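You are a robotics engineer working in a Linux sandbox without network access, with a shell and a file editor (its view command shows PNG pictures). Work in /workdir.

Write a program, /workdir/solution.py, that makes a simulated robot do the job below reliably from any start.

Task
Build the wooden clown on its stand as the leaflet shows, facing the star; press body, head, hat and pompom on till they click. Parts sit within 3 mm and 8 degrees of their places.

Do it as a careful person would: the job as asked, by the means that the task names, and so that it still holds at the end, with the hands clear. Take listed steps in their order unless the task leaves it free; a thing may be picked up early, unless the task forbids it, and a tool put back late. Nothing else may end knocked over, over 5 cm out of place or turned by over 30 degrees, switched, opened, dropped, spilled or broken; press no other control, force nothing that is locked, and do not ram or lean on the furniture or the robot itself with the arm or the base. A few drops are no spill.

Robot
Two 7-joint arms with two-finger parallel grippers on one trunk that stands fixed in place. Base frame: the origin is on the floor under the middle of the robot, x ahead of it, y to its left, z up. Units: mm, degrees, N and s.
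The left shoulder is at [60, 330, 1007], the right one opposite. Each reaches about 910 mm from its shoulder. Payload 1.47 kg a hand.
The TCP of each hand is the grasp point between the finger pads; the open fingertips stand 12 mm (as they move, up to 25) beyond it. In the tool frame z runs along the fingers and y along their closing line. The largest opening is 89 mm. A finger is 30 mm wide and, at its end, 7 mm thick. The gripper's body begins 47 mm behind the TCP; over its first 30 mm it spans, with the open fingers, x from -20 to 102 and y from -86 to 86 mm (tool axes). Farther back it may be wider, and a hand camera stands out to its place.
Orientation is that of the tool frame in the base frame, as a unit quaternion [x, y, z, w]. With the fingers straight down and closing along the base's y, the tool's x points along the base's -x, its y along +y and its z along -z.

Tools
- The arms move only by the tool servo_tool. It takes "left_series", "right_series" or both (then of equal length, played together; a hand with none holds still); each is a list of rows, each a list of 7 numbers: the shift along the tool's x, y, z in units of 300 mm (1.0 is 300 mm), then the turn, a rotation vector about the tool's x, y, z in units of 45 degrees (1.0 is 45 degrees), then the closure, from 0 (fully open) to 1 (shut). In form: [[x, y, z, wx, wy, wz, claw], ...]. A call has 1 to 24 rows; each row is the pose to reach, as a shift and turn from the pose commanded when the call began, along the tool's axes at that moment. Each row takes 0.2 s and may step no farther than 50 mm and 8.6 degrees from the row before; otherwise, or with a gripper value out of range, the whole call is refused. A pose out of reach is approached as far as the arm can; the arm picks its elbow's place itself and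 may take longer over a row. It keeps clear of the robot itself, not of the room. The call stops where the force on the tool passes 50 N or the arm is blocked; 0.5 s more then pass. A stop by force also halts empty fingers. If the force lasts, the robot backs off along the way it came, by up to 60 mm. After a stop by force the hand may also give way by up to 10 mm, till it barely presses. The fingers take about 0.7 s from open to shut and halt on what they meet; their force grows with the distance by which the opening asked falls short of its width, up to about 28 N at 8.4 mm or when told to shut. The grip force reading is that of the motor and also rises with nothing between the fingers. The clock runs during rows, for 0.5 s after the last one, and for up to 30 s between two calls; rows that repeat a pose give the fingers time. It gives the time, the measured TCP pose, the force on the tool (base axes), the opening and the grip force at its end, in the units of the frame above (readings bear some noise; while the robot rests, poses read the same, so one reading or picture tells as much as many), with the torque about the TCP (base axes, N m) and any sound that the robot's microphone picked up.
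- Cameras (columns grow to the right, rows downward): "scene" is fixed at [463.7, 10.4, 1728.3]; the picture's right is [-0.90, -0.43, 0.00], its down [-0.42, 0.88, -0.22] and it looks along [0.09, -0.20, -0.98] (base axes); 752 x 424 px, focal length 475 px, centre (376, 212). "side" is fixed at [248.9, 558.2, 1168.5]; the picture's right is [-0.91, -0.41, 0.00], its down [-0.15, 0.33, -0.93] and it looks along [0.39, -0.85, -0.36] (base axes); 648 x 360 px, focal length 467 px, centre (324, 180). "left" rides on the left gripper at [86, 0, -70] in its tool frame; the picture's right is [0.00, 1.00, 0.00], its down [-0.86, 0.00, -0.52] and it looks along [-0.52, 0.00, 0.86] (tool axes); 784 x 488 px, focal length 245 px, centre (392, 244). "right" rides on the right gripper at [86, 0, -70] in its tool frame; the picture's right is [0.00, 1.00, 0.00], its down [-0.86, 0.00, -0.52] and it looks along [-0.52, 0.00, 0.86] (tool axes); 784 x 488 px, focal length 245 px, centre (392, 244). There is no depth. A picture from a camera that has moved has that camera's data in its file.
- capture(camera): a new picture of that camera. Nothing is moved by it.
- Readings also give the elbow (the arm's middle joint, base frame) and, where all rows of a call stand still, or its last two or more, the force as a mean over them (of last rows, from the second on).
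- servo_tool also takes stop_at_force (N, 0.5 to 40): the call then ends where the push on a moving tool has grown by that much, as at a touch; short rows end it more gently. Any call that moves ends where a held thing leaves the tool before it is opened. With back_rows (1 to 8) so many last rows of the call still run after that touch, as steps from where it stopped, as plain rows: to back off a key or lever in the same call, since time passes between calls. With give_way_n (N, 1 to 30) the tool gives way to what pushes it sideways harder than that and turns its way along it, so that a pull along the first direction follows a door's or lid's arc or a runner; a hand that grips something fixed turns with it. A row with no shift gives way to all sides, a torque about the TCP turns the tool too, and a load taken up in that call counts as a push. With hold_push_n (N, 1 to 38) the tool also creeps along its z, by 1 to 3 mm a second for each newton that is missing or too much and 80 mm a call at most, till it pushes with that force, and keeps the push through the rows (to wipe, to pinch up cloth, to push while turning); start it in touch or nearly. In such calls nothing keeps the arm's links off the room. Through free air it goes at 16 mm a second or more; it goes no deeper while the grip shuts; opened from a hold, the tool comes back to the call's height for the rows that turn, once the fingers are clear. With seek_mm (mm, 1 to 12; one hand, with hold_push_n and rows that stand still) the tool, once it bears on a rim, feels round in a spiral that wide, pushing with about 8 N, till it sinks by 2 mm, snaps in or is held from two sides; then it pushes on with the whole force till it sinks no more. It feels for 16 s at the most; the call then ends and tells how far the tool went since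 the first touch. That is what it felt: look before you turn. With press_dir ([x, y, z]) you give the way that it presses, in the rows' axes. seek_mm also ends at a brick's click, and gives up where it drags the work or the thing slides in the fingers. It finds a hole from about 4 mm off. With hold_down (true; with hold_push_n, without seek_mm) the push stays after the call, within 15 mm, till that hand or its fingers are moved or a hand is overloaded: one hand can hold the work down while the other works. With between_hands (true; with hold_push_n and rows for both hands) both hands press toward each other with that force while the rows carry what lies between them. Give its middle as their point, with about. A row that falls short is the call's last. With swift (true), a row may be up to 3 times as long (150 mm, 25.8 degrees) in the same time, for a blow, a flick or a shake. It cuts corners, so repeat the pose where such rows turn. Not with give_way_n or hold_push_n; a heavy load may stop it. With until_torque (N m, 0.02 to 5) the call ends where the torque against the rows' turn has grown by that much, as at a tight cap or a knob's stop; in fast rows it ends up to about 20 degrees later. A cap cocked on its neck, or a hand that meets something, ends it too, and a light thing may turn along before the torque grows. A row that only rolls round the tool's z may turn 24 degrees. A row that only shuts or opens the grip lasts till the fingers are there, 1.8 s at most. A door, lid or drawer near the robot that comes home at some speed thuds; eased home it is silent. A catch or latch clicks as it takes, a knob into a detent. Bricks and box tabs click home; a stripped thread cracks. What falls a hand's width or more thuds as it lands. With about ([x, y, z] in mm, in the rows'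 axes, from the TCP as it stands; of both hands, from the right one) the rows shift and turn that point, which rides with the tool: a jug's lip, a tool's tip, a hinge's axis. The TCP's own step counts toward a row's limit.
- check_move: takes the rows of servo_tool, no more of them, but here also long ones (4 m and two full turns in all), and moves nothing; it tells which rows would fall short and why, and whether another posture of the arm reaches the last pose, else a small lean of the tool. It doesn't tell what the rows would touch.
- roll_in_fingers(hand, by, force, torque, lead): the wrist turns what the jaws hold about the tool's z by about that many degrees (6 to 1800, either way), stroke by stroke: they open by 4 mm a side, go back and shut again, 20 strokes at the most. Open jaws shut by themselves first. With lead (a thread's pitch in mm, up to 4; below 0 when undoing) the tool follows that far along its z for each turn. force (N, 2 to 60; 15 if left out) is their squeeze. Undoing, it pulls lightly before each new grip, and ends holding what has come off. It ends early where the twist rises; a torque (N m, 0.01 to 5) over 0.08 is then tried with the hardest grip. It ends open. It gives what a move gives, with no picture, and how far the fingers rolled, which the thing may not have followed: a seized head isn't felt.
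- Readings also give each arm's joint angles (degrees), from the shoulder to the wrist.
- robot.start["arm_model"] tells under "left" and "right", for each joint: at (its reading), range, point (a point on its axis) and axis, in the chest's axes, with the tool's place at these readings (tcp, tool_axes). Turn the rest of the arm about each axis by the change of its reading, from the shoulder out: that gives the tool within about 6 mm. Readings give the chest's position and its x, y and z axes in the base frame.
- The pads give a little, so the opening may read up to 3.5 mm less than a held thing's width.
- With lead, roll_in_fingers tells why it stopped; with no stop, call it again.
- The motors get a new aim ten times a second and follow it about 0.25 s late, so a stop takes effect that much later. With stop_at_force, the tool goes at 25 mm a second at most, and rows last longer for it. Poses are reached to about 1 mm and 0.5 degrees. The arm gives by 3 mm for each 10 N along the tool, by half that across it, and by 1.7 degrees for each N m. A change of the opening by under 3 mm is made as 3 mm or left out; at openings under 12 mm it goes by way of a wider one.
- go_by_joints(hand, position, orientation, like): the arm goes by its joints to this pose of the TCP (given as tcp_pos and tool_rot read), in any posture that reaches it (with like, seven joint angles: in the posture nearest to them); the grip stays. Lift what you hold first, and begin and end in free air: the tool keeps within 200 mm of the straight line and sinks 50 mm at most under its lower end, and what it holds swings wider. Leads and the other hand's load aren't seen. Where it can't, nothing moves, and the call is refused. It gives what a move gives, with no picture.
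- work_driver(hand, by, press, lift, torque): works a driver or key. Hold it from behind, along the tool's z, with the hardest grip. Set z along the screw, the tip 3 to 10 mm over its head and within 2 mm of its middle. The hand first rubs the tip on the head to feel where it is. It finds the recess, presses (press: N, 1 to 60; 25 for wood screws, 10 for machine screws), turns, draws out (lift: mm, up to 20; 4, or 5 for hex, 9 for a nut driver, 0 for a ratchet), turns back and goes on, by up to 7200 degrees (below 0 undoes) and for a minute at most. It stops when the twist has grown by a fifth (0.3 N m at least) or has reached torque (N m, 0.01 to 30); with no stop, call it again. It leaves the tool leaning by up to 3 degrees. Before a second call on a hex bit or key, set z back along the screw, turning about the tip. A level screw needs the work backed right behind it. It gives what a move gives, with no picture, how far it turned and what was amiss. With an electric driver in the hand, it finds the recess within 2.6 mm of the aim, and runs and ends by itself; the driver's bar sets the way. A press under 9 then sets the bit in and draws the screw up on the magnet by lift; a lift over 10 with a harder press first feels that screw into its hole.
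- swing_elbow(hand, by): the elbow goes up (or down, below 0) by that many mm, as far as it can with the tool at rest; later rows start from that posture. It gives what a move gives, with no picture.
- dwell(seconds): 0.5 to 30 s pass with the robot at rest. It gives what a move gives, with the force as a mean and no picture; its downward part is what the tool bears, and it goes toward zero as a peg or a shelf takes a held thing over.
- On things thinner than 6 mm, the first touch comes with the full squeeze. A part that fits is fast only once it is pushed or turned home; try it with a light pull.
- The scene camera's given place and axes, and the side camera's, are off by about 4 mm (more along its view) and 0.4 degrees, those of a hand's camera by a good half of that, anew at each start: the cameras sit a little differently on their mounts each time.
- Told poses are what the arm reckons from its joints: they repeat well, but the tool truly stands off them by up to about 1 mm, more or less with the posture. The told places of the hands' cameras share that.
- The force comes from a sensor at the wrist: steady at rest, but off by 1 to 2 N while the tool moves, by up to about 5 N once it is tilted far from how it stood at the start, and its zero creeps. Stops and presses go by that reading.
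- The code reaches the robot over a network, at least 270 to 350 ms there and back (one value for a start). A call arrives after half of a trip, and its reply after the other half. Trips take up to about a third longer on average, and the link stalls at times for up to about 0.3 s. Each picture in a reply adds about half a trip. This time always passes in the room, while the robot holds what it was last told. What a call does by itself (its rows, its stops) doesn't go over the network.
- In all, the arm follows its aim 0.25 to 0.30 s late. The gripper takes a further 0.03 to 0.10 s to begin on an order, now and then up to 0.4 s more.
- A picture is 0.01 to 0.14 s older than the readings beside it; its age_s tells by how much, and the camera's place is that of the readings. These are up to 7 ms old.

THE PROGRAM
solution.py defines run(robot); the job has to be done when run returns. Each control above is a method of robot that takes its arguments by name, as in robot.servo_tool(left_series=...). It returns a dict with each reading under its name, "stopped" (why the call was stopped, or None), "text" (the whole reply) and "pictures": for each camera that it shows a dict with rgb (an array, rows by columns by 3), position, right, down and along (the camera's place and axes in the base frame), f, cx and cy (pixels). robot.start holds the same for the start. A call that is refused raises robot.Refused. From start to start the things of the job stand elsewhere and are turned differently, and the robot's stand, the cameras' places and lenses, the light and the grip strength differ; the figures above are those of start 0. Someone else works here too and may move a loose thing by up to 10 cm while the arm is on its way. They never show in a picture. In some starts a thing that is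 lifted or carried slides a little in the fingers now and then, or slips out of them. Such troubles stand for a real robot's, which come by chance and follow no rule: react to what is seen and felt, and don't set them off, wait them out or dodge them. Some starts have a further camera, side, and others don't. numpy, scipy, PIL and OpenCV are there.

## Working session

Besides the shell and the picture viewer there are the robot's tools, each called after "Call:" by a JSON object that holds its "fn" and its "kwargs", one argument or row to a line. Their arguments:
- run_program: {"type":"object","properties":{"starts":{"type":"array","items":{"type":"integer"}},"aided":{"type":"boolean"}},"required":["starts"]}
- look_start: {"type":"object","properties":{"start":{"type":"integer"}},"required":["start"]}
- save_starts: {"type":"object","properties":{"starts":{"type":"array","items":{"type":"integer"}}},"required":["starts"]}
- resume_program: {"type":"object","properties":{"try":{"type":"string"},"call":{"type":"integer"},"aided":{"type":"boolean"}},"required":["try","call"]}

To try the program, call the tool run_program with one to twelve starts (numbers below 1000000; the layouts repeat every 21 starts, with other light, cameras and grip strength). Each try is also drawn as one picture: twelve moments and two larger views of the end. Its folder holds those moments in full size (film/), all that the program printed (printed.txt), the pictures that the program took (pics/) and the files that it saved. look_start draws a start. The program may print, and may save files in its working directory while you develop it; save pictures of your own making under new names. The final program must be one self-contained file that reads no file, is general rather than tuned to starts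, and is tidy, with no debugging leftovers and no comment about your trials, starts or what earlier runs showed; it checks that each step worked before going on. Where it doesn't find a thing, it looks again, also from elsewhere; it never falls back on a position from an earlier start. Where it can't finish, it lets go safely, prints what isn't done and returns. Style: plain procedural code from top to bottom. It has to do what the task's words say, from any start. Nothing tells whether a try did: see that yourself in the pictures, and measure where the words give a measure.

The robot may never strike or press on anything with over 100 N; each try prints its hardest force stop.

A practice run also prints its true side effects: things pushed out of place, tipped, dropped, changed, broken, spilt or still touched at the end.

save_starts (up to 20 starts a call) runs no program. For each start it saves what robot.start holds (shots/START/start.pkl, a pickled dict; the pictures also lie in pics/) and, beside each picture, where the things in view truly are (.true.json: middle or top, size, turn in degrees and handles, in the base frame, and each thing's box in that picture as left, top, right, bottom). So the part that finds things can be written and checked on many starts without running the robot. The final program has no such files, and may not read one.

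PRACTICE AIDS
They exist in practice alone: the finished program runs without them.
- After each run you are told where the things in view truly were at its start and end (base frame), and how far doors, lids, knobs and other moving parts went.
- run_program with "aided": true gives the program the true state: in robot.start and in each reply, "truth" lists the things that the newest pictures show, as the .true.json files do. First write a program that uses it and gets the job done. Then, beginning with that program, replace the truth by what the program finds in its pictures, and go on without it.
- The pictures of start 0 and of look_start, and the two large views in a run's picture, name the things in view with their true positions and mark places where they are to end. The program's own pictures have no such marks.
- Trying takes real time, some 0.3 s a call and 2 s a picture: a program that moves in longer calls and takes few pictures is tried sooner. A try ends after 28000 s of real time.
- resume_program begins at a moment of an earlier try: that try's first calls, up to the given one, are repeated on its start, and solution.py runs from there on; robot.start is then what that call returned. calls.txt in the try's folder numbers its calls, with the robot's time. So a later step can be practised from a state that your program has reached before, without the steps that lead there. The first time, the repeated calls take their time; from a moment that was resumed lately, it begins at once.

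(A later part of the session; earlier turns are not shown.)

```bash
cd /workdir && python3 build.py && wc -l src/*.py && cat build.py && cat src/a_head.py src/a_log.py
```

```text
1885 lines
    85 src/a_head.py
    28 src/a_log.py
    54 src/b_shapes.py
    40 src/b_shapes2.py
    86 src/b_shapes3.py
   298 src/c_vision.py
   144 src/c_vision2.py
   341 src/d_arms.py
   151 src/e_survey.py
   251 src/f_plan.py
   316 src/g_hands.py
    67 src/h_job.py
  1861 total
import sys,glob
final='final' in sys.argv
extra=[a for a in sys.argv[1:] if a.endswith('.py')]
parts=[]
for m in sorted(glob.glob('/workdir/src/*.py'))+extra:
    L=open(m).read().split('\n')
    if final: L=[l for l in L if not l.rstrip().endswith('# DEV')]
    t='\n'.join(L).strip('\n')
    if t: parts.append(t)
open('/workdir/solution.py','w').write('\n\n\n'.join(parts)+'\n')
compile(open('/workdir/solution.py').read(),'solution.py','exec')
print(sum(p.count('\n')+3 for p in parts),'lines')
"""Builds the wooden clown on its stand.

The hand cameras survey the table and calibrate themselves, and a model of every part is fitted
to the pictures.  Each part is then picked up, passed to the other hand or set down again where
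the first grip does not suit its place, lined up over its peg while the free hand watches,
lowered by feel, pressed home if it clicks, and checked.

Units are mm, degrees and N.  A pose is a 4 x 4 matrix in the base frame.
"""
import cv2
import numpy as np
from scipy import ndimage
from scipy.spatial import ConvexHull
from scipy.spatial.transform import Rotation

HANDS = ('right', 'left')
OTHER = {'right': 'left', 'left': 'right'}
FULL_OPENING = 88.9
UP = np.array([0.0, 0.0, 1.0])
RNG = np.random.default_rng(0)

LINK = {}      # the robot and the time of its last reply
ARMS = {}      # for each hand: its kinematic chain, its readings, its camera and what it holds
ROOM = {}      # table, wall, leaflet and clutter, as surveyed
THINGS = []    # the stand, the rack and the parts, as last seen


# ---------------------------------------------------------------- poses

def frame(position=(0, 0, 0), rotation=np.eye(3)):
    """A pose, or an array of poses, from positions and rotation matrices."""
    position, rotation = np.asarray(position, float), np.asarray(rotation, float)
    pose = np.zeros(np.broadcast_shapes(position.shape[:-1], rotation.shape[:-2]) + (4, 4))
    pose[..., :3, :3], pose[..., :3, 3], pose[..., 3, 3] = rotation, position, 1
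    return pose


def turn(axes, *angles):
    """Rotation matrices for successive turns about the moving axes, as in turn('ZY', 90, 45)."""
    angles = np.stack(np.broadcast_arrays(*angles), -1)
    matrices = Rotation.from_euler(axes, angles.reshape(-1, len(axes)), degrees=True).as_matrix()
    return matrices.reshape(angles.shape[:-1] + (3, 3))


def from_vector(vector):
    return Rotation.from_rotvec(vector, degrees=True).as_matrix()


def to_vector(rotation):
    return Rotation.from_matrix(rotation).as_rotvec(degrees=True)


def invert(pose):
    back = np.swapaxes(pose[..., :3, :3], -1, -2)
    return frame(-(back @ pose[..., :3, 3:])[..., 0], back)


def apply(pose, points):
    """Points (n x 3) carried by a pose, or by each of several poses."""
    return points @ np.swapaxes(pose[..., :3, :3], -1, -2) + pose[..., None, :3, 3]


def shifted(pose, shift):
    return frame(pose[..., :3, 3] + shift, pose[..., :3, :3])


def length(vectors):
    return np.sqrt((np.asarray(vectors) ** 2).sum(-1))


def unit(vectors):
    return vectors / (length(vectors)[..., None] + 1e-12)


def angle_between(a, b):
    return np.degrees(np.arccos(np.clip((unit(a) * unit(b)).sum(-1), -1, 1)))


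def heading(vector):
    return np.degrees(np.arctan2(vector[..., 1], vector[..., 0]))


def aim(azimuth, tilt, roll=0.0):
    """Tool axes with the fingers tilted from straight down towards an azimuth; camera uppermost at no roll."""
    return turn('ZY', azimuth, -np.asarray(tilt)) @ np.diag([1.0, -1.0, -1.0]) @ turn('Z', roll)
import json, time, pickle  # DEV
from PIL import Image  # DEV
np.set_printoptions(precision=1, suppress=True, linewidth=220)  # DEV
DEV = dict(count=0, tag='', t0=time.time())  # DEV
def log(*words): print('[%.0f|%.0f]' % (LINK.get('time', 0), time.process_time()), *words, flush=True, file=DEV.get('out') or DEV.setdefault('out', open('log.txt', 'w')))  # DEV
def remarks(reply): return ' | '.join(l for l in reply['text'].split('\n') if not l.startswith(('left_', 'right_', 'chest', 'time', 'truth')))[:400]  # DEV
def keep(picture, shot):  # DEV
    DEV['count'] += 1  # DEV
    picture['name'] = name = 'p%03d' % DEV['count']  # DEV
    DEV['truth'] = shot.get('truth')  # DEV
    Image.fromarray(picture['raw']).save(name + '.png', compress_level=1)  # DEV
    state = dict(hand=picture['hand'], told=picture['told'], pose=picture['pose'], f=picture['f'], centre=picture['centre'], truth=shot.get('truth'), tag=DEV['tag'], time=LINK['time'],  # DEV
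                 arms={h: {k: ARMS[h].get(k) for k in ('pose', 'opening', 'joints', 'mount', 'table', 'grip')} for h in HANDS},  # DEV
                 things=[{k: v for k, v in t.items() if k in ('kind', 'pose', 'seat', 'lost', 'fallen', 'inspected')} for t in THINGS], room={k: v for k, v in ROOM.items() if k != 'clutter'}, loads={h: next((i for i, t in enumerate(THINGS) if t is ARMS[h]['load']), None) for h in HANDS})  # DEV
    pickle.dump(state, open(name + '.pkl', 'wb'))  # DEV
    log('picture', name, picture['hand'], DEV['tag'])  # DEV
KIND = {'doll stand': 'stand', 'clown shoe': 'shoe', 'ankle frill': 'frill', 'striped leg bead': 'bead', 'clown body': 'body', 'clown arm': 'arm', 'neck ruff': 'ruff', 'clown head': 'head', 'yarn hair ring': 'hair', 'clown hat': 'hat', 'pompom': 'pompom', 'wooden balloon': 'balloon'}  # DEV
def true_of(thing):  # DEV
    here = apply(thing['pose'], MODELS[thing['kind']]['box'][None])[0]  # DEV
    return min([t for t in DEV.get('truth') or [] if KIND.get(t['name']) == thing['kind']], key=lambda t: length(here - t['centre']), default=None), here  # DEV
def truth_error(thing):  # DEV
    t, here = true_of(thing)  # DEV
    if t is None: return ''  # DEV
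    return '<err %s tilt %.0f/%.0f yaw %.0f>' % (here - t['centre'], angle_between(thing['pose'][:3, 2], UP), t['tilt'], 0 if thing['kind'] in ROUND else (heading(thing['pose'][:3, 0]) - t['yaw'] + 180) % 360 - 180)  # DEV
def true_seat(thing):  # DEV
    t, s = true_of(thing)[0], true_of(the('stand'))[0]  # DEV
    if t is None or s is None: return ''  # DEV
    return '%s size %s tilt %s yaw %.0f' % ((np.array(t['centre']) - np.r_[s['centre'][:2], 740]) @ turn('Z', s['yaw']), t['size'], t['tilt'], (t['yaw'] - s['yaw'] + 180) % 360 - 180)  # DEV
```

```bash
cd /workdir && cat src/b_shapes.py src/b_shapes2.py src/b_shapes3.py
```

```text
# ---------------------------------------------------------------- shapes

TABLE, WHITE, DARK, RED, BLUE, YELLOW, WOOD, GREEN = range(8)
HOLE = ()
MODELS = {}
CORES = dict(frill=[(12.9, 0), (12.9, 8)], ruff=[(26.5, 0), (26.5, 8)], hair=[(22, 0), (22, 8)],
             pompom=[(6.5, 0), (8.5, 3), (8.5, 11), (3, 16)])     # what is firm in the pleated and the fuzzy parts


def solid(colours, corners, weight=1.0, rough=0.25):
    """A convex piece of a model.  Its outline, true to about rough mm, counts in a fit with some weight."""
    corners = np.asarray(corners, float)
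    hull = ConvexHull(corners)
    middle = (corners.min(0) + corners.max(0)) / 2
    return dict(colours=colours, corners=corners, weight=weight, rough=rough, faces=corners[hull.simplices],
                normals=hull.equations[:, :3], planes=np.unique(hull.equations.round(5), axis=0),
                middle=middle, radius=length(corners - middle).max())


def lathe(colours, rings, at=(0, 0, 0), axis='z', weight=1.0, rough=0.25, depth=1.0, boxy=2.0):
    """A turned piece from (radius, height) rings; depth and boxy flatten and square its section."""
    count = 32 if colours and WOOD not in colours else 16
    angles = np.arange(count) * 2 * np.pi / count
    section = np.stack([np.cos(angles), np.sin(angles)], 1)
    section = np.sign(section) * np.abs(section) ** (2 / boxy) * [1, depth]
    corners = np.concatenate([np.c_[section * r, np.full(count, z)] for r, z in rings])
    order = {'z': [0, 1, 2], 'x': [2, 0, 1], 'y': [1, 2, 0]}[axis]
    return solid(colours, corners[:, order] + at, weight, rough)


def ball(colours, radius, at, stretch=1.0, **looks):
    angles = np.radians(np.linspace(-80, 80, 7))
    return lathe(colours, [(radius * np.cos(a), stretch * radius * np.sin(a)) for a in angles], at, **looks)


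def peg(radius, low, high, at=(0, 0, 0)):
    """A wooden pin with a chamfered end at high."""
    chamfer = np.sign(high - low)
    return lathe((WOOD,), [(radius, low), (radius, high - chamfer), (radius - 1, high)], at, weight=2.0)


def hole(radius, at, weight=2.0):
    return lathe(HOLE, [(radius, -0.15), (radius, 0.15)], at, weight=weight)


def block(colours, low, high, weight=1.0):
    """A piece between two rectangles, each given as (x0, x1, y0, y1, z)."""
    return solid(colours, [(x, y, s[4]) for s in (low, high) for x in s[:2] for y in s[2:4]], weight)


def bands(rings, cuts):
    """Blue and yellow stripes that meet at some of the rings."""
    return [lathe(((BLUE,), (YELLOW,))[i % 2], rings[low:high + 1], weight=0.7)
            for i, (low, high) in enumerate(zip(cuts, cuts[1:]))]
def part_pieces():
    """Every part has its origin where it is seated, z up and its front towards -y."""
    return dict(
        stand=[block((DARK,), (-55.7, 55.7, -41.7, 41.7, 0), (-55.7, 55.7, -41.7, 41.7, 13.8), 0.5),
               peg(3, 13.8, 73.1, (-15, 0, 0)), peg(3, 13.8, 73.1, (15, 0, 0)),
               lathe((YELLOW,), [(5.5, 13.8), (5.5, 13.8 + 0.3)], (0, -32.7, 0), rough=1.2),
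               hole(2.7, (41.9, 28.1, 13.8), 0.5)],
        rack=[block((WOOD,), (-95, 95, -21.8, 21.8, 0), (-95, 95, -21.8, 21.8, 16))],
        shoe=[lathe((RED,), [(9.7, 0), (10.1, 3), (10.3, 9), (9.2, 12.3)]),
              lathe((RED,), [(8.9, 0), (10.8, 3), (11.2, 6), (10.3, 9), (6.5, 11.5), (3, 12.4)],
                    (0, -19, 0), depth=1),
              block((RED,), (-8.5, 8.5, -19, 0, 0), (-8.5, 8.5, -19, 0, 8.9)),
              hole(3.3, (0, 0, 12.3)), hole(3.3, (0, 0, 0))],
        frill=[lathe((WHITE, BLUE), [(4, 0), (13.2, 1.3), (13.2, 8 - 1.3), (4, 8)], rough=1.0),
               hole(3.2, (0, 0, 8), 4.0), hole(3.2, (0, 0, 0), 4.0)],
        bead=bands([(8.3, 0), (10.8, 3.2), (12.2, 6.9), (12.7, 10.1), (12.8, 13.8), (12.3, 17),
                    (11.1, 20.6), (9.2, 23.6)], range(8)) + [hole(3.2, (0, 0, z)) for z in (0, 23.6)],
        body=[lathe((BLUE,), [(23.4, 0), (27.7, 3), (29.1, 10), (29.3, 18), (28.5, 29), (25.8, 39), (24.6, 39.9)],
                    depth=0.64, boxy=2.6),
              lathe((BLUE,), [(8.4, 39.9), (8.4, 52.8)]), peg(4, 52.8, 74.9)]
        + [ball((YELLOW,), 3.6, (0, y, z), rough=0.7) for y, z in ((-19.5, 11), (-19, 22), (-17.5, 33))]
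        + [hole(3.4, (x, 0, 0)) for x in (-15, 15)] + [hole(3.1, (x, 0, 39.9)) for x in (-19, 19)],
        arm=[ball((YELLOW,), 7.8, (0, 0, 8)),
             lathe((YELLOW,), [(5.3, 5), (6.4, 12), (7.2, 20), (5.9, 30.1)], (0, 0, 8), 'x'),
             lathe((WHITE,), [(6.7, 30.1), (6.7, 32.8)], (0, 0, 8), 'x', rough=0.45),
             ball((WHITE,), 5.4, (39, 0, 8), 1.3, axis='x'), ball((WHITE,), 2.1, (37.1, 0, 14.5)),
             peg(3, 1, -9.1)],
        ruff=[lathe((WHITE, BLUE), [(4, 0), (26.5, 1.2), (26.5, 8 - 1.2), (4, 8)], rough=1.0),
              hole(4.3, (0, 0, 8), 4.0), hole(4.3, (0, 0, 0), 4.0)],
        head=[lathe((WHITE,), [(12.3, 0), (16.1, 3), (19.9, 7.5), (22.4, 13), (23.3, 18), (23.3, 22), (22.5, 26),
                               (20.5, 31), (16.9, 36), (11.8, 39.9)]),
              ball((RED,), 4.4, (0, -24.4, 16.8), weight=2.0), peg(2.9, 39.9, 58.7), hole(4.5, (0, 0, 0))],
        hair=[lathe((RED,), [(23.1, 0), (26.3, 2), (26.7, 5), (26.1, 7.5), (4, 7.9)], rough=1.2),
              hole(3.4, (0, 0, 8), 5.0), hole(3.4, (0, 0, 0), 5.0)],
        hat=bands([(14.5, 0), (14.6, 3), (14.5, 7.6), (12.2, 12.4), (10.2, 16.7), (7.8, 21.4), (5.6, 25.9)],
                  (0, 2, 3, 4, 5, 6)) + [peg(2.5, 25.9, 32.3), hole(3.1, (0, 0, 0))],
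        pompom=[lathe((WHITE, DARK), [(6, 0), (8.5, 3), (9.2, 7.5), (8.5, 12), (6.2, 15), (2, 17.2)], rough=0.6),
                hole(2.5, (0, 0, 0))],
        balloon=[lathe((GREEN,), [(3, 81.5), (7.4, 86), (11.5, 93), (13.4, 100), (12.4, 107), (8.6, 112.5), (3, 115)]),
                 peg(2.4, 81.5, 0)])
def surface(pieces, spacing):
    """Points over the outside of some pieces, with their normals and the index of their piece."""
    rng = np.random.default_rng(0)
    found = []
    for index, piece in enumerate(pieces):
        faces = piece['faces']
        areas = length(np.cross(faces[:, 1] - faces[:, 0], faces[:, 2] - faces[:, 0])) / 2
        count = int(np.ceil(areas.sum() / spacing ** 2))
        face = np.searchsorted(np.cumsum(areas), (np.arange(count) + 0.5) / count * areas.sum())
        points = (rng.dirichlet([1, 1, 1], count)[:, :, None] * faces[face]).sum(1)
        normals = piece['normals'][face]
        outside = distance_to(pieces[:index] + pieces[index + 1:], points + 0.1 * normals) > 0
        found.append((points[outside], normals[outside], np.full(outside.sum(), index)))
    return [np.concatenate(column) for column in zip(*found)]


def distance_to(pieces, points):
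    """How far points (... x 3) are from the nearest piece, at least; below zero inside."""
    nearest = np.full(points.shape[:-1], np.inf, np.float32)
    flat = points.reshape(-1, 3).T.astype(np.float32)
    for piece in pieces:
        planes = piece['planes'].astype(np.float32)
        nearest = np.minimum(nearest, (planes[:, :3] @ flat + planes[:, 3:]).max(0).reshape(nearest.shape))
    return nearest


def thin_out(points, spacing):
    """The indices of one point in each cell of a grid."""
    cells = np.floor(points / spacing).astype(np.int64) @ [1, 1 << 20, 1 << 40]
    return np.unique(cells, return_index=True)[1]


def resting_turns(hull, centre):
    """Orientations in which a body with this hull and centre of mass comes to rest on a table."""
    rng = np.random.default_rng(0)
    downs = unit(rng.normal(size=(200, 3)))
    for spread in np.geomspace(0.1, 0.005, 30):
        tries = unit(downs[:, None] + spread * rng.normal(size=(1, 12, 3)) * (np.arange(12) > 0)[:, None])
        downs = tries[np.arange(len(downs)), (tries @ (hull - centre).T).max(2).argmin(1)]
    return from_vector(unit(np.cross(downs, -UP)) * angle_between(downs, -UP)[:, None])


def build_models():
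    for kind, pieces in part_pieces().items():
        points, normals, owner = surface(pieces, 0.8)
        core = [piece for piece in pieces if piece['colours'] and piece['rough'] < 0.5]
        core += [lathe((WHITE,), CORES[kind])] if kind in CORES else []
        corners, skin = np.concatenate([piece['corners'] for piece in core]), surface(core, 0.8)[0]
        middle, hull = skin.mean(0), corners[ConvexHull(corners).vertices]
        probes, weights = [], []
        for index, piece in enumerate(pieces):
            own = np.random.default_rng(0).permutation(np.flatnonzero(owner == index))
            if len(own):
                chosen = own[thin_out(points[own] / (len(own) ** 0.33 * 0.8) + 0.5 * normals[own], 1)]
                probes += list(chosen)
                weights += [len(own) ** 0.6 / len(chosen)] * len(chosen)
        MODELS[kind] = dict(pieces=pieces, middle=middle, radius=length(corners - middle).max(), hull=hull,
                            core=core, points=skin[thin_out(skin, 2.2)], rests=resting_turns(hull, middle),
                            probes=points[probes], normals=normals[probes], weights=np.array(weights) / sum(weights),
                            colours=np.array([(*pieces[i]['colours'], DARK)[0] for i in owner[probes]]))
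        MODELS[kind]['box'] = (corners.min(0) + corners.max(0)) / 2  # DEV


def fingertip(opening):
    """How far the fingertips stand beyond the TCP; they swing forward as they shut."""
    return np.sqrt(55 ** 2 - (np.asarray(opening) / 2 - 9) ** 2) - 30.04


def hand_pieces(opening):
    """The gripper in the tool frame: the pads first, then the rest of the fingers, body and camera."""
    opening = round(float(opening) * 2) / 2
    if ('hand', opening) not in MODELS:
        y, z = opening / 2, fingertip(opening)
        finger = [((-15.2, 15.2, y, y + 6.8, z), (-15.5, 15.5, y, y + 7.2, z - 38)),
                  ((-10, 10, y + 6, y + 13.5, z - 11), (-11, 11, y + 2, y + 17, z - 40)),
                  ((-13, 13, y + 1, y + 18, z - 38), (-13, 13, y + 6, y + 34, z - 62)),
                  ((-8, 8, y + 18, y + 42, z - 56), (-8, 8, 30, y + 36, -100)),
                  ((-13, 13, y + 4, y + 18, z - 48), (-13, 13, 12, 28, -76))]
        pieces = [solid((DARK,), block(HOLE, *ends)['corners'] * [1, side, 1]) for ends in finger for side in (1, -1)]
        MODELS['hand', opening] = pieces + [
            block((WHITE,), (-19, 19, -42, 42, -47), (-38, 38, -52, 52, -110)),
            block((WHITE,), (-38, 38, -52, 52, -110), (-42, 42, -42, 42, -160)),
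            block((DARK,), (-55, -25, -16, 16, -78), (-55, -25, -16, 16, -125)),
            block((DARK,), (72, 104, -16, 16, -62), (76, 116, -16, 16, -100)),
            block((DARK,), (76, 100, -7, 7, -88), (30, 52, -7, 7, -140))]
    return MODELS['hand', opening]
```

```bash
cd /workdir && cat src/c_vision.py src/c_vision2.py
```

```text
# ---------------------------------------------------------------- pictures and colours

CAMERA_MOUNT = frame((85.6, 0, -70.4), turn('YZ', -31, 90))
MOUNT_DOUBT = np.repeat([2.5, 0.2], 3)
PLACE_DOUBT = 0.3      # how far a hand may be off its told place, from one posture to the next
ARM_DOUBT = 0.8        # and how far the whole arm may be
FINGER_EDGES = np.array([[(-12, 44.45, 11), (12, 44.45, 11)], [(-14.2, 44.5, -20), (-14.2, 44.5, 8)],
                         [(14.7, 47.5, 11.3), (14.7, 50.5, 11.3)], [(16, 51.1, 9), (16, 51.45, -1)]])
OWN_BODY_ROW = 412     # below this row a hand camera sees its own gripper
COLOUR_LINES = {       # ends of a line in (log red/green, log blue/green) relative to the table, and its width
    TABLE: ((0.0, 0.0), (0.015, -0.015), 0.035), WHITE: ((0.10, -0.05), (0.14, -0.09), 0.04),
    DARK: ((0.08, -0.02), (0.13, -0.07), 0.05), RED: ((0.65, -0.05), (2.4, 0.0), 0.18),
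    BLUE: ((-0.22, 0.24), (-1.3, 0.6), 0.11), YELLOW: ((0.2, -0.8), (0.3, -1.9), 0.12),
    WOOD: ((0.25, -0.28), (0.42, -0.62), 0.07), GREEN: ((-0.5, -0.13), (-1.6, -0.25), 0.11)}


def build_colour_table():
    """For every balanced colour, in 64 steps a channel, how likely each colour class is."""
    levels = np.log((np.arange(64) * 4 + 2 + 6.0) / 134)
    red, green, blue = (axis.ravel() for axis in np.meshgrid(levels, levels, levels, indexing='ij'))
    chroma, light = np.stack([red - green, blue - green], 1), (red + green + blue) / 3
    grain = 0.022 * np.exp(-light)
    likely = np.zeros((len(light), len(COLOUR_LINES)))
    for colour, (start, end, width) in COLOUR_LINES.items():
        line = np.subtract(end, start)
        along = np.clip((chroma - start) @ line / (line @ line), 0, 1)
        off = length(chroma - start - along[:, None] * line) / np.hypot(width, grain)
        likely[:, colour] = (1 + off ** 2 / 6) ** -4
    likely[:, TABLE] /= (1 + np.exp(-(light + 1.1) / 0.1)) * (1 + np.exp((light - 0.3) / 0.04))
    likely[:, WHITE] /= 1 + np.exp(-(light + 0.5) / 0.1)
    likely[:, DARK] /= 1 + np.exp((light + 0.25) / 0.06)
    MODELS['colours'] = (likely / (likely.sum(1, keepdims=True) + 0.003)).astype(np.float32)


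def colour_index(rgb):
    steps = np.clip(rgb * 0.25, 0, 63).astype(np.int32)
    return (steps[..., 0] << 12) + (steps[..., 1] << 6) + steps[..., 2]


def project(picture, points):
    """Pixels and depths of points (... x 3) in the base frame."""
    local = (points - picture['pose'][:3, 3]) @ picture['pose'][:3, :3]
    depth = np.maximum(local[..., 2], 1.0)
    return local[..., :2] / depth[..., None] * picture['f'] + picture['centre'], depth


def rays(picture, pixels):
    """The directions of pixels, scaled to unit depth."""
    flat = (pixels - picture['centre']) / picture['f']
    return np.concatenate([flat, np.ones(flat.shape[:-1] + (1,))], -1) @ picture['pose'][:3, :3].T


def within(picture, pixels, border=1):
    size = np.array([picture['raw'].shape[1], OWN_BODY_ROW if picture['hand'] else picture['raw'].shape[0]])
    return ((pixels >= border) & (pixels < size - border)).all(-1)


def index_at(picture, points):
    """The colours that a picture shows at these points, and whether it shows the points at all."""
    pixels, _ = project(picture, points)
    seen = within(picture, pixels)
    column, row = np.where(seen, pixels[..., 0], 0).astype(int), np.where(seen, pixels[..., 1], 0).astype(int)
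    return picture['index'][row, column], seen & picture['clear'][row, column]


def table_colour(pictures):
    """The median colour of what lies low in front of the robot, which is mostly table."""
    x, y = np.meshgrid(np.arange(520, 820, 4.0), np.arange(-450, 200, 4.0))
    spots = np.stack([x.ravel(), y.ravel(), np.full(x.size, ROOM['top'])], 1)
    samples = []
    for picture in pictures:
        pixels = project(picture, spots)[0]
        pixels = pixels[within(picture, pixels)].astype(int)
        samples.append(cv2.blur(picture['raw'], (3, 3))[pixels[:, 1], pixels[:, 0]] + 1.0)
    samples = np.concatenate(samples)
    return np.median(samples / samples[:, 1:2], 0) * np.median(samples[:, 1])


def develop(picture, table):
    """Balances a picture on the table's colour, and marks the pixels that the hands leave clear."""
    picture['rgb'] = picture['raw'] * (128 / table).astype(np.float32)
    picture['index'] = colour_index(cv2.GaussianBlur(picture['rgb'], (0, 0), 0.7))
    picture['clear'] = uncovered(picture, picture['hands'])


def uncovered(picture, bodies):
    """The pixels in which none of some bodies shows; bodies are (pieces, pose) pairs."""
    covered = np.zeros(picture['raw'].shape[:2], np.uint8)
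    for pieces, pose in bodies:
        for piece in pieces:
            pixels, depth = project(picture, apply(pose, piece['corners']))
            if (depth > 5).all():
                cv2.fillConvexPoly(covered, cv2.convexHull(pixels.astype(np.int32)), 1)
    return cv2.dilate(covered, np.ones((3, 3))) == 0


# ---------------------------------------------------------------- fitting models to outlines

def first_hits(origin, directions, bodies):
    """For each ray the depth of the first piece met, and that piece."""
    depth, met = np.full(len(directions), np.inf), np.full(len(directions), None, object)
    axis = unit(unit(directions).mean(0))
    cone = np.arccos(np.clip((unit(directions) @ axis).min(), -1, 1))
    for pieces, pose in bodies:
        start, way = (origin - pose[:3, 3]) @ pose[:3, :3], directions @ pose[:3, :3]
        offsets = np.array([piece['middle'] for piece in pieces]) - start
        ranges = length(offsets)
        spans = np.arcsin(np.minimum(1, np.array([piece['radius'] for piece in pieces]) / ranges))
        spans[spans > 1.57] = np.pi
        for i in np.flatnonzero(np.radians(angle_between(offsets, axis @ pose[:3, :3])) < cone + spans):
            near = np.flatnonzero(unit(way) @ offsets[i] >= np.cos(spans[i]) * ranges[i])
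            planes = pieces[i]['planes']
            slope = way[near] @ planes[:, :3].T + 1e-12
            cross = -(planes[:, :3] @ start + planes[:, 3]) / slope
            enter = np.where(slope < 0, cross, -np.inf).max(1)
            hit = (enter < np.where(slope > 0, cross, np.inf).min(1)) & (enter > 5) & (enter < depth[near])
            depth[near[hit]], met[near[hit]] = enter[hit], pieces[i]
    return depth, met


def outline(picture, pieces, pose, others, spacing=2.0):
    """The visible stretches of a model's outline at which the colour changes."""
    rows = []
    for piece in pieces:
        pixels, depth = project(picture, apply(pose, piece['corners']))
        if depth.min() < 20 or not piece['weight']:
            continue
        ring = cv2.convexHull(pixels.astype(np.float32), returnPoints=False)[:, 0]
        following = np.roll(ring, -1)
        sides = pixels[following] - pixels[ring]
        run = np.r_[0, np.cumsum(length(sides))]
        count = int(np.clip(run[-1] / spacing, 10, 90))
        marks = (np.arange(count) + 0.5) / count * run[-1]
        side = np.searchsorted(run, marks) - 1
        share = (marks - run[side]) / length(sides)[side]
        a, b = ring[side], following[side]
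        share = share * depth[a] / (share * depth[a] + (1 - share) * depth[b])
        points = piece['corners'][a] + share[:, None] * (piece['corners'][b] - piece['corners'][a])
        rows.append((points, unit(sides[side])[:, ::-1] * [1, -1], np.full(count, piece, object),
                     np.c_[a, b, share],  # DEV
                     ))
    if not rows:
        return None
    points, normals, owner = (np.concatenate([row[i] for row in rows]) for i in range(3))
    pixels, depth = project(picture, apply(pose, points))
    probes = np.concatenate([pixels - 0.5 * normals, pixels + 1.2 * normals])
    reach, met = first_hits(picture['pose'][:3, 3], rays(picture, probes), [(pieces, pose)] + others)
    count = len(points)
    good = within(picture, pixels, 4)
    for i in np.flatnonzero(good):
        beyond = met[count + i]
        hidden = reach[count + i] < depth[i] - 4
        alike = beyond is not None and set(beyond['colours']) & set(owner[i]['colours'])
        good[i] = met[i] is owner[i] and not hidden and not alike
    if good.sum() < 3:
        return None
    colours = np.zeros((good.sum(), len(COLOUR_LINES)), np.float32)
    for i, piece in enumerate(owner[good]):
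        colours[i, list(piece['colours'])] = 1
    rough = np.array([piece['rough'] for piece in owner[good]])
    return dict(points=points[good], normals=normals[good], pixels=pixels[good], colours=colours, pose=pose,
                fuzzy=rough > 0.5, coarse=np.hypot(1, rough * picture['f'] / depth[good]),
                owner=owner[good], between=np.concatenate([row[3] for row in rows])[good],  # DEV
                weights=np.array([piece['weight'] for piece in owner[good]]))


def find_edges(picture, line, reach):
    """For each point of an outline: how many coarse pixels out the picture's edge lies, and how well it fits."""
    steps = np.arange(-reach - 3, reach + 3.1, 0.5)
    outward = line['normals'] * line['coarse'][:, None]
    profile = 0
    for side in (-0.8, 0, 0.8):
        spots = (line['pixels'] + side * outward[:, ::-1] * [1, -1] - 0.5)[:, None] + outward[:, None] * steps[:, None]
        profile = profile + cv2.remap(picture['rgb'], spots.astype(np.float32), None, cv2.INTER_LINEAR,
                                      borderMode=cv2.BORDER_REPLICATE) / 3
    own = (MODELS['colours'][colour_index(profile)] * line['colours'][:, None]).sum(2)
    middle = np.arange(6, len(steps) - 6)
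    drop = sum(own[:, middle - k] - own[:, middle + k] for k in (2, 3, 4, 5)) / 4
    drop[line['colours'].sum(1) == 0] = 0.7
    profile[line['fuzzy']] = 25 * own[line['fuzzy'], :, None]
    slope = length(profile[:, 4:] + profile[:, 3:-1] - profile[:, 1:-3] - profile[:, :-4]) / 3
    before, peak, after = (slope[:, middle - 2 + k] for k in (-1, 0, 1))
    fitness = (peak >= before) * (peak > after) * peak / (peak + 12) * (0.1 + np.clip(drop, 0, 0.9))
    best = (fitness * np.exp(-0.5 * (steps[middle] / reach) ** 2)).argmax(1)
    pick = np.arange(len(best)), best
    fraction = 0.5 * (before[pick] - after[pick]) / np.minimum(before[pick] - 2 * peak[pick] + after[pick], -1e-6)
    return steps[middle][best] + 0.5 * np.clip(fraction, -1, 1), fitness[pick]


def bodies_in(picture, things):
    return picture['hands'] + [(MODELS[thing['kind']]['pieces'], thing['pose']) for thing in things]


def finger_outline(picture):
    """The straight edges that a camera sees of its own open fingers."""
    shares = np.linspace(0, 1, 10)[:, None]
    points = np.concatenate([start + shares * (end - start) for start, end in FINGER_EDGES])
    ways = np.repeat(unit(FINGER_EDGES[:, 1] - FINGER_EDGES[:, 0]), len(shares), 0)
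    points, ways = np.r_[points, points * [1, -1, 1]], np.r_[ways, ways * [-1, 1, -1]]
    tool = picture['told'] @ invert(CAMERA_MOUNT)
    pixels = project(picture, apply(tool, points))[0]
    normals = unit(project(picture, apply(tool, points + ways))[0] - pixels)[:, ::-1] * [1, -1]
    return dict(points=points, normals=normals, pixels=pixels, weights=np.full(len(points), 0.5),
                colours=np.eye(len(COLOUR_LINES))[[DARK] * len(points)], pose=tool,
                fuzzy=np.zeros(len(points), bool), coarse=np.ones(len(points)))


def edge_slopes(picture, line):
    """An outline's points in the base frame, and how far each moves outward in the picture per mm."""
    points = apply(line['pose'], line['points'])
    flat = (line['pixels'] - picture['centre']) / picture['f']
    local = np.c_[line['normals'], -(line['normals'] * flat).sum(1)]
    scale = picture['f'] / project(picture, points)[1] / line['coarse']
    return points, local @ picture['pose'][:3, :3].T * scale[:, None]


def fit(pictures, things, leeways, around=(), reaches=(6, 4, 3, 2, 2), anchor=None, calibrate=False):
    """Moves the things' poses until their outlines lie on the edges in the pictures.

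    A leeway is (axes, shifts, turns): how far a thing may well be from where it is thought to be,
    along and about those axes.  Each picture may have been taken a little off its told place; the
    poses come out as the anchor hand reckons them.  When calibrating, the cameras' mounts are
    fitted too.  Each thing gets its 'support', the share of its outline that was found.
    """
    first = [thing['pose'].copy() for thing in things]
    slip_at, mount_at = 6 * len(things), 6 * len(things) + 3 * len(pictures)
    size = mount_at + 12
    prior = np.zeros((size, size))
    for t, (axes, shifts, turns) in enumerate(leeways):
        prior[6 * t:, 6 * t:][:3, :3] = axes / np.square(shifts) @ axes.T
        prior[6 * t:, 6 * t:][3:6, 3:6] = axes / np.square(turns) @ axes.T
    shared = np.array([[a['hand'] == b['hand'] != anchor for a in pictures] for b in pictures]) * ARM_DOUBT ** 2
    shared = shared + np.eye(len(pictures)) * PLACE_DOUBT ** 2
    prior[slip_at:mount_at, slip_at:mount_at] = np.kron(np.linalg.inv(shared), np.eye(3))
    prior[mount_at:, mount_at:] = np.diag(np.tile(MOUNT_DOUBT, 2) ** -2)
    slips = np.zeros((len(pictures), 3))
    for reach in reaches:
        blocks = []
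        for p, picture in enumerate(pictures):
            picture['pose'] = picture['told'] @ ARMS[picture['hand']]['mount']
            for t, thing in list(enumerate(things)) + [(-1, None)] * calibrate:
                view = picture if thing is None else dict(picture, pose=shifted(picture['pose'], slips[p]))
                if thing is None:
                    line = finger_outline(view)
                else:
                    others = bodies_in(view, [other for other in [*things, *around] if other is not thing])
                    line = outline(view, MODELS[thing['kind']]['pieces'], thing['pose'], others)
                if line is None:
                    continue
                points, push = edge_slopes(view, line)
                slopes = np.zeros((len(points), size))
                if thing is not None:
                    slopes[:, 6 * t:][:, :6] = np.c_[push, np.radians(np.cross(points - centre_of(thing), push))]
                    slopes[:, slip_at + 3 * p:][:, :3] = -push
                if calibrate:
                    axes, lever = view['pose'][:3, :3], points - view['pose'][:3, 3]
                    slopes[:, mount_at + 6 * HANDS.index(view['hand']):][:, :6] = -np.c_[
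                        push @ axes, np.radians(np.cross(lever, push) @ axes)]
                blocks.append((slopes, *find_edges(view, line, reach), line['weights'], np.full(len(points), t)))
                if 'record' in DEV: DEV['record'].append((reach, view, thing, line, push, blocks[-1]))  # DEV
        if not blocks:
            for thing in things:
                thing['support'] = 0.0
            return
        slopes, offset, fitness, weights, owner = (np.concatenate(column) for column in zip(*blocks))
        drift = [np.r_[centre_of(thing) - centre_of(dict(thing, pose=start)),
                       to_vector(thing['pose'][:3, :3] @ start[:3, :3].T)] for thing, start in zip(things, first)]
        mounts = [np.r_[ARMS[hand]['mount'][:3, 3], to_vector(ARMS[hand]['mount'][:3, :3])] for hand in HANDS]
        drift = np.concatenate(drift + [slips.ravel()] + mounts)
        step = np.zeros(size)
        for _ in range(4):
            trust = weights * fitness / (1 + ((offset - slopes @ step) / (0.3 * reach)) ** 2)
            weighted = slopes.T * trust
            step = np.linalg.solve(weighted @ slopes + prior, weighted @ offset - prior @ drift)
        if 'record' in DEV: DEV['system'] = (weighted @ slopes + prior, prior @ drift, trust)  # DEV
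        slips += step[slip_at:mount_at].reshape(-1, 3)
        for hand, change in zip(HANDS, step[mount_at:].reshape(2, 6) * calibrate):
            ARMS[hand]['mount'] = ARMS[hand]['mount'] @ frame(change[:3], from_vector(change[3:]))
        found = np.minimum(fitness / 0.3, 1) * (np.abs(offset - slopes @ step) < 1.3)
        spread = np.linalg.inv(weighted @ slopes + prior)  # DEV
        DEV['slips'], DEV['mount_spread'], DEV['rms'] = slips, np.sqrt(np.diag(spread))[mount_at:], np.sqrt((trust * (offset - slopes @ step) ** 2).sum() / trust.sum())  # DEV
        for t, thing in enumerate(things):
            thing['pose'] = nudged(thing['kind'], thing['pose'], step[6 * t:6 * t + 6])
            thing['support'] = found[owner == t].sum() / ((owner == t).sum() + 5)
            thing['spread'] = np.sqrt(np.diag(spread)[6 * t:6 * t + 6])  # DEV
    for picture in pictures:
        picture['pose'] = picture['told'] @ ARMS[picture['hand']]['mount']


def centre_of(thing):
    return apply(thing['pose'], MODELS[thing['kind']]['middle'][None])[..., 0, :]


def nudged(kind, poses, steps):
    """Poses shifted by steps[..., :3] and turned about the part's middle by steps[..., 3:]."""
    middle = MODELS[kind]['middle']
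    rotation = from_vector(steps[..., 3:]) @ poses[..., :3, :3]
    return frame(poses[..., :3, :3] @ middle + poses[..., :3, 3] + steps[..., :3] - rotation @ middle, rotation)
# ---------------------------------------------------------------- finding things

SEARCH_ORDER = ('rack', 'stand', 'balloon', 'body', 'head', 'ruff', 'hair', 'hat', 'shoe', 'shoe', 'arm', 'arm',
                'bead', 'bead', 'frill', 'frill', 'pompom')
SURE = dict(rack=1.3, stand=1.1, balloon=1.4, body=1.35, head=1.3, ruff=1.35, hair=1.45, hat=1.1, shoe=1.45, arm=1.35,
            bead=1.1, frill=1.15, pompom=1.35)       # scores from which a find is beyond doubt
LYING = ('body', 'head', 'arm')
MAIN_COLOURS = dict(rack=[WOOD], stand=[DARK], balloon=[GREEN], body=[BLUE], head=[WHITE], ruff=[WHITE], hair=[RED],
                    hat=[BLUE, YELLOW, WOOD], shoe=[RED], arm=[YELLOW], bead=[BLUE, YELLOW, WOOD], frill=[WHITE], pompom=[WHITE, DARK])


def likeness(pictures, kind, poses):
    """How well a part at each of these poses agrees with the colours in and round its image."""
    model = MODELS[kind]
    points = apply(poses, model['probes']).astype(np.float32)
    normals = (model['normals'] @ np.swapaxes(poses[:, :3, :3], 1, 2)).astype(np.float32)
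    main = MODELS['colours'][:, MAIN_COLOURS[kind]].sum(1)
    inner, inner_count, outer, outer_count = 0, 0.05, 0, 0.05
    for picture in pictures:
        facing = (unit(picture['pose'][:3, 3] - points) * normals).sum(-1)
        index, seen = index_at(picture, points)
        weight = seen * np.maximum(facing, 0) * model['weights']
        agreement = MODELS['colours'][index, model['colours']]
        if len(MAIN_COLOURS[kind]) > 1:
            agreement = 0.4 * agreement + 0.6 * main[index]
        inner = inner + (weight * (agreement - 0.7 * MODELS['colours'][index, TABLE])).sum(1)
        inner_count = inner_count + weight.sum(1)
        index, seen = index_at(picture, points + (3 + 4 * (kind in ('stand', 'rack'))) * normals)
        weight = seen * (np.abs(facing) < 0.3) * model['weights']
        outer = outer + (weight * (main[index] - 0.5 * MODELS['colours'][index, TABLE])).sum(1)
        outer_count = outer_count + weight.sum(1)
    middles = apply(poses, model['middle'][None])[:, 0]
    on_table = (middles[:, 0] > ROOM['front'] - 10) & (room_gap(middles + 30 * UP) > 0)
    return np.where(on_table, inner / inner_count - 0.5 * outer / outer_count, -1)


def set_on_table(kind, rotations, middles, lifts=0.0):
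    """Poses with these rotations, the part's middle over these spots and its lowest point on the table."""
    model = MODELS[kind]
    positions = middles - rotations @ model['middle']
    positions[..., 2] = ROOM['top'] + lifts - (rotations[..., 2, :] @ model['hull'].T).min(-1)
    return frame(positions, rotations)


def likely_spots(pictures, kind, height, near, reach):
    """Places over the table where the pictures agree on a part's main colours."""
    spots = np.mgrid[ROOM['front']:880:4, ROOM['wall']:280:4, height:height + 1].reshape(3, -1).T
    spots = spots[(length(spots[:, :2] - near[:2]) < reach) & (room_gap(spots) > 0)]
    votes, views = np.zeros(len(spots)), 0.7
    for picture in pictures:
        index, seen = index_at(picture, spots)
        votes, views = votes + seen * MODELS['colours'][index][:, MAIN_COLOURS[kind]].sum(1), views + seen
    votes, found = votes / views, []
    while len(votes) and votes.max() > 0.2 and len(found) < 40:
        around = length(spots - spots[votes.argmax()])
        close = around < MODELS[kind]['radius']
        found.append(np.average(spots[close], 0, votes[close] ** 3))
        votes[(length(spots - found[-1]) < 0.8 * MODELS[kind]['radius']) | (around < 6)] = 0
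    return found


def scatter(kind, spot, rests, count):
    """Rotations and middles of a part resting anyhow near a spot."""
    return (turn('Z', RNG.uniform(0, 360, count)) @ rests[RNG.integers(len(rests), size=count)],
            spot + RNG.normal(0, 0.15 * MODELS[kind]['radius'], (count, 3)))


def anneal(pictures, kind, spot, rests, leaning):
    """The pose near a spot that best agrees with the pictures: one of rest, unless the part may be leaning."""
    model = MODELS[kind]
    count = 150 if len(rests) > 1 else 80
    rotations, middles = scatter(kind, spot, rests, count)
    lifts = np.full(count, 2.0 * (kind == 'balloon'))
    for scale in np.geomspace(1, 0.1, 12 if len(rests) > 1 else 8):
        poses = set_on_table(kind, rotations, middles, lifts)
        scores = likeness(pictures, kind, poses)
        best = np.argsort(-scores)[np.arange(count) % max(2, int(count * 0.2 * scale))]
        fresh = np.arange(count) >= 2
        free = (RNG.random(count) < 0.4) * fresh * leaning
        swings = RNG.normal(0, 20 * scale, (count, 3)) * np.c_[free, free, fresh]
        swings[:, 2] += 180 * fresh * (RNG.random(count) < 0.1)
        rotations = from_vector(swings * [1, 1, 0]) @ turn('Z', swings[:, 2]) @ rotations[best]
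        middles = middles[best] + RNG.normal(0, (2 + 0.12 * model['radius']) * scale, (count, 3)) * fresh[:, None]
        lifts = np.maximum(0, lifts[best] + RNG.normal(0, 4 * scale, count) * free)
    return poses[scores.argmax()], scores.max()


def leeway_at_rest(thing):
    """A thing that stands flat on the table is kept so; any other may lie anyhow."""
    pose = thing['pose']
    standing = abs(pose[2, 2]) > 0.9999 and apply(pose, MODELS[thing['kind']]['hull'])[:, 2].min() < ROOM['top'] + 1.5
    return (np.eye(3), (5, 5, 0.2), (0.05, 0.05, 15)) if standing else (np.eye(3), (5, 5, 2), (10, 10, 15))


def refine(pictures, thing, around, reaches=(6, 4, 3, 2, 2), anchor=None, leeway=None):
    """Fits a loose thing to the pictures and scores it."""
    fit(pictures, [thing], [leeway or leeway_at_rest(thing)], around, reaches, anchor)
    thing['score'] = likeness(pictures, thing['kind'], thing['pose'][None])[0] + thing['support']
    return thing


def best_spin(pictures, thing, around, rests):
    """Tries turns about a thing's middle that mainly move its small features, and keeps the best fit."""
    kind, angles = thing['kind'], np.arange(0, 360, 8.0)
    for _ in range(2 if len(rests) > 1 else int(kind in ('stand', 'shoe'))):
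        axes = thing['pose'][:3, :3]
        spins = [turn('Z', [180]) @ axes]
        if len(rests) > 1:
            spins += [axes @ turn(axis, angles) @ turn('Y', flip) for axis in 'XZ' for flip in (0, 180)]
            spins += [scatter(kind, 0, rests, 500)[0]]
        spins = np.concatenate(spins)
        spins = spins[angle_between(spins[:, :, 1], axes[:, 1]) > 15]
        poses = frame(centre_of(thing) - spins @ MODELS[kind]['middle'], spins)
        rival = refine(pictures, dict(kind=kind, pose=poses[likeness(pictures, kind, poses).argmax()]), around)
        if rival['score'] < thing['score']:
            break
        thing = rival
    return thing


def look_for(pictures, kind, around, near=np.zeros(3), reach=np.inf, tumbled=False, seeds=5):
    """The best find of a kind of part among things already known, or None."""
    model = MODELS[kind]
    views = [dict(picture, clear=uncovered(picture, bodies_in(picture, around))) for picture in pictures]
    rests = model['rests'] if tumbled or kind in LYING else np.eye(3)[None]
    main = model['probes'][np.isin(model['colours'], MAIN_COLOURS[kind])]
    height = np.percentile(apply(set_on_table(kind, rests, np.zeros(3)), main)[..., 2], 60)
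    spots, finds = [], []
    for spot in likely_spots(views, kind, height, near, reach):
        close = sorted((view for view in views if within(view, project(view, spot)[0], 15)),
                       key=lambda view: project(view, spot)[1])[:7]
        if close:
            spots.append((likeness(close, kind, set_on_table(kind, *scatter(kind, spot, rests, 30))).max(), spot, close))
    spots.sort(key=lambda spot: -spot[0])
    leaning = tumbled or kind in ('arm', 'balloon')
    candidates = [(*anneal(close, kind, spot, rests, leaning), close) for _, spot, close in spots[:seeds]]
    candidates.sort(key=lambda candidate: -candidate[1])
    for pose, score, close in candidates[:4]:
        if score < max(0.15, candidates[0][1] - 0.3):
            break
        thing = refine(close, dict(kind=kind, pose=pose), around)
        finds.append(best_spin(close, thing, around, rests) if thing['support'] > 0.3 else thing)
    for thing in finds: log('  candidate', kind, centre_of(thing), 'tilt %.0f score %.2f support %.2f' % (angle_between(thing['pose'][:3, 2], UP), thing['score'], thing['support']))  # DEV
    return max(finds, key=lambda thing: thing['score'], default=None)
```

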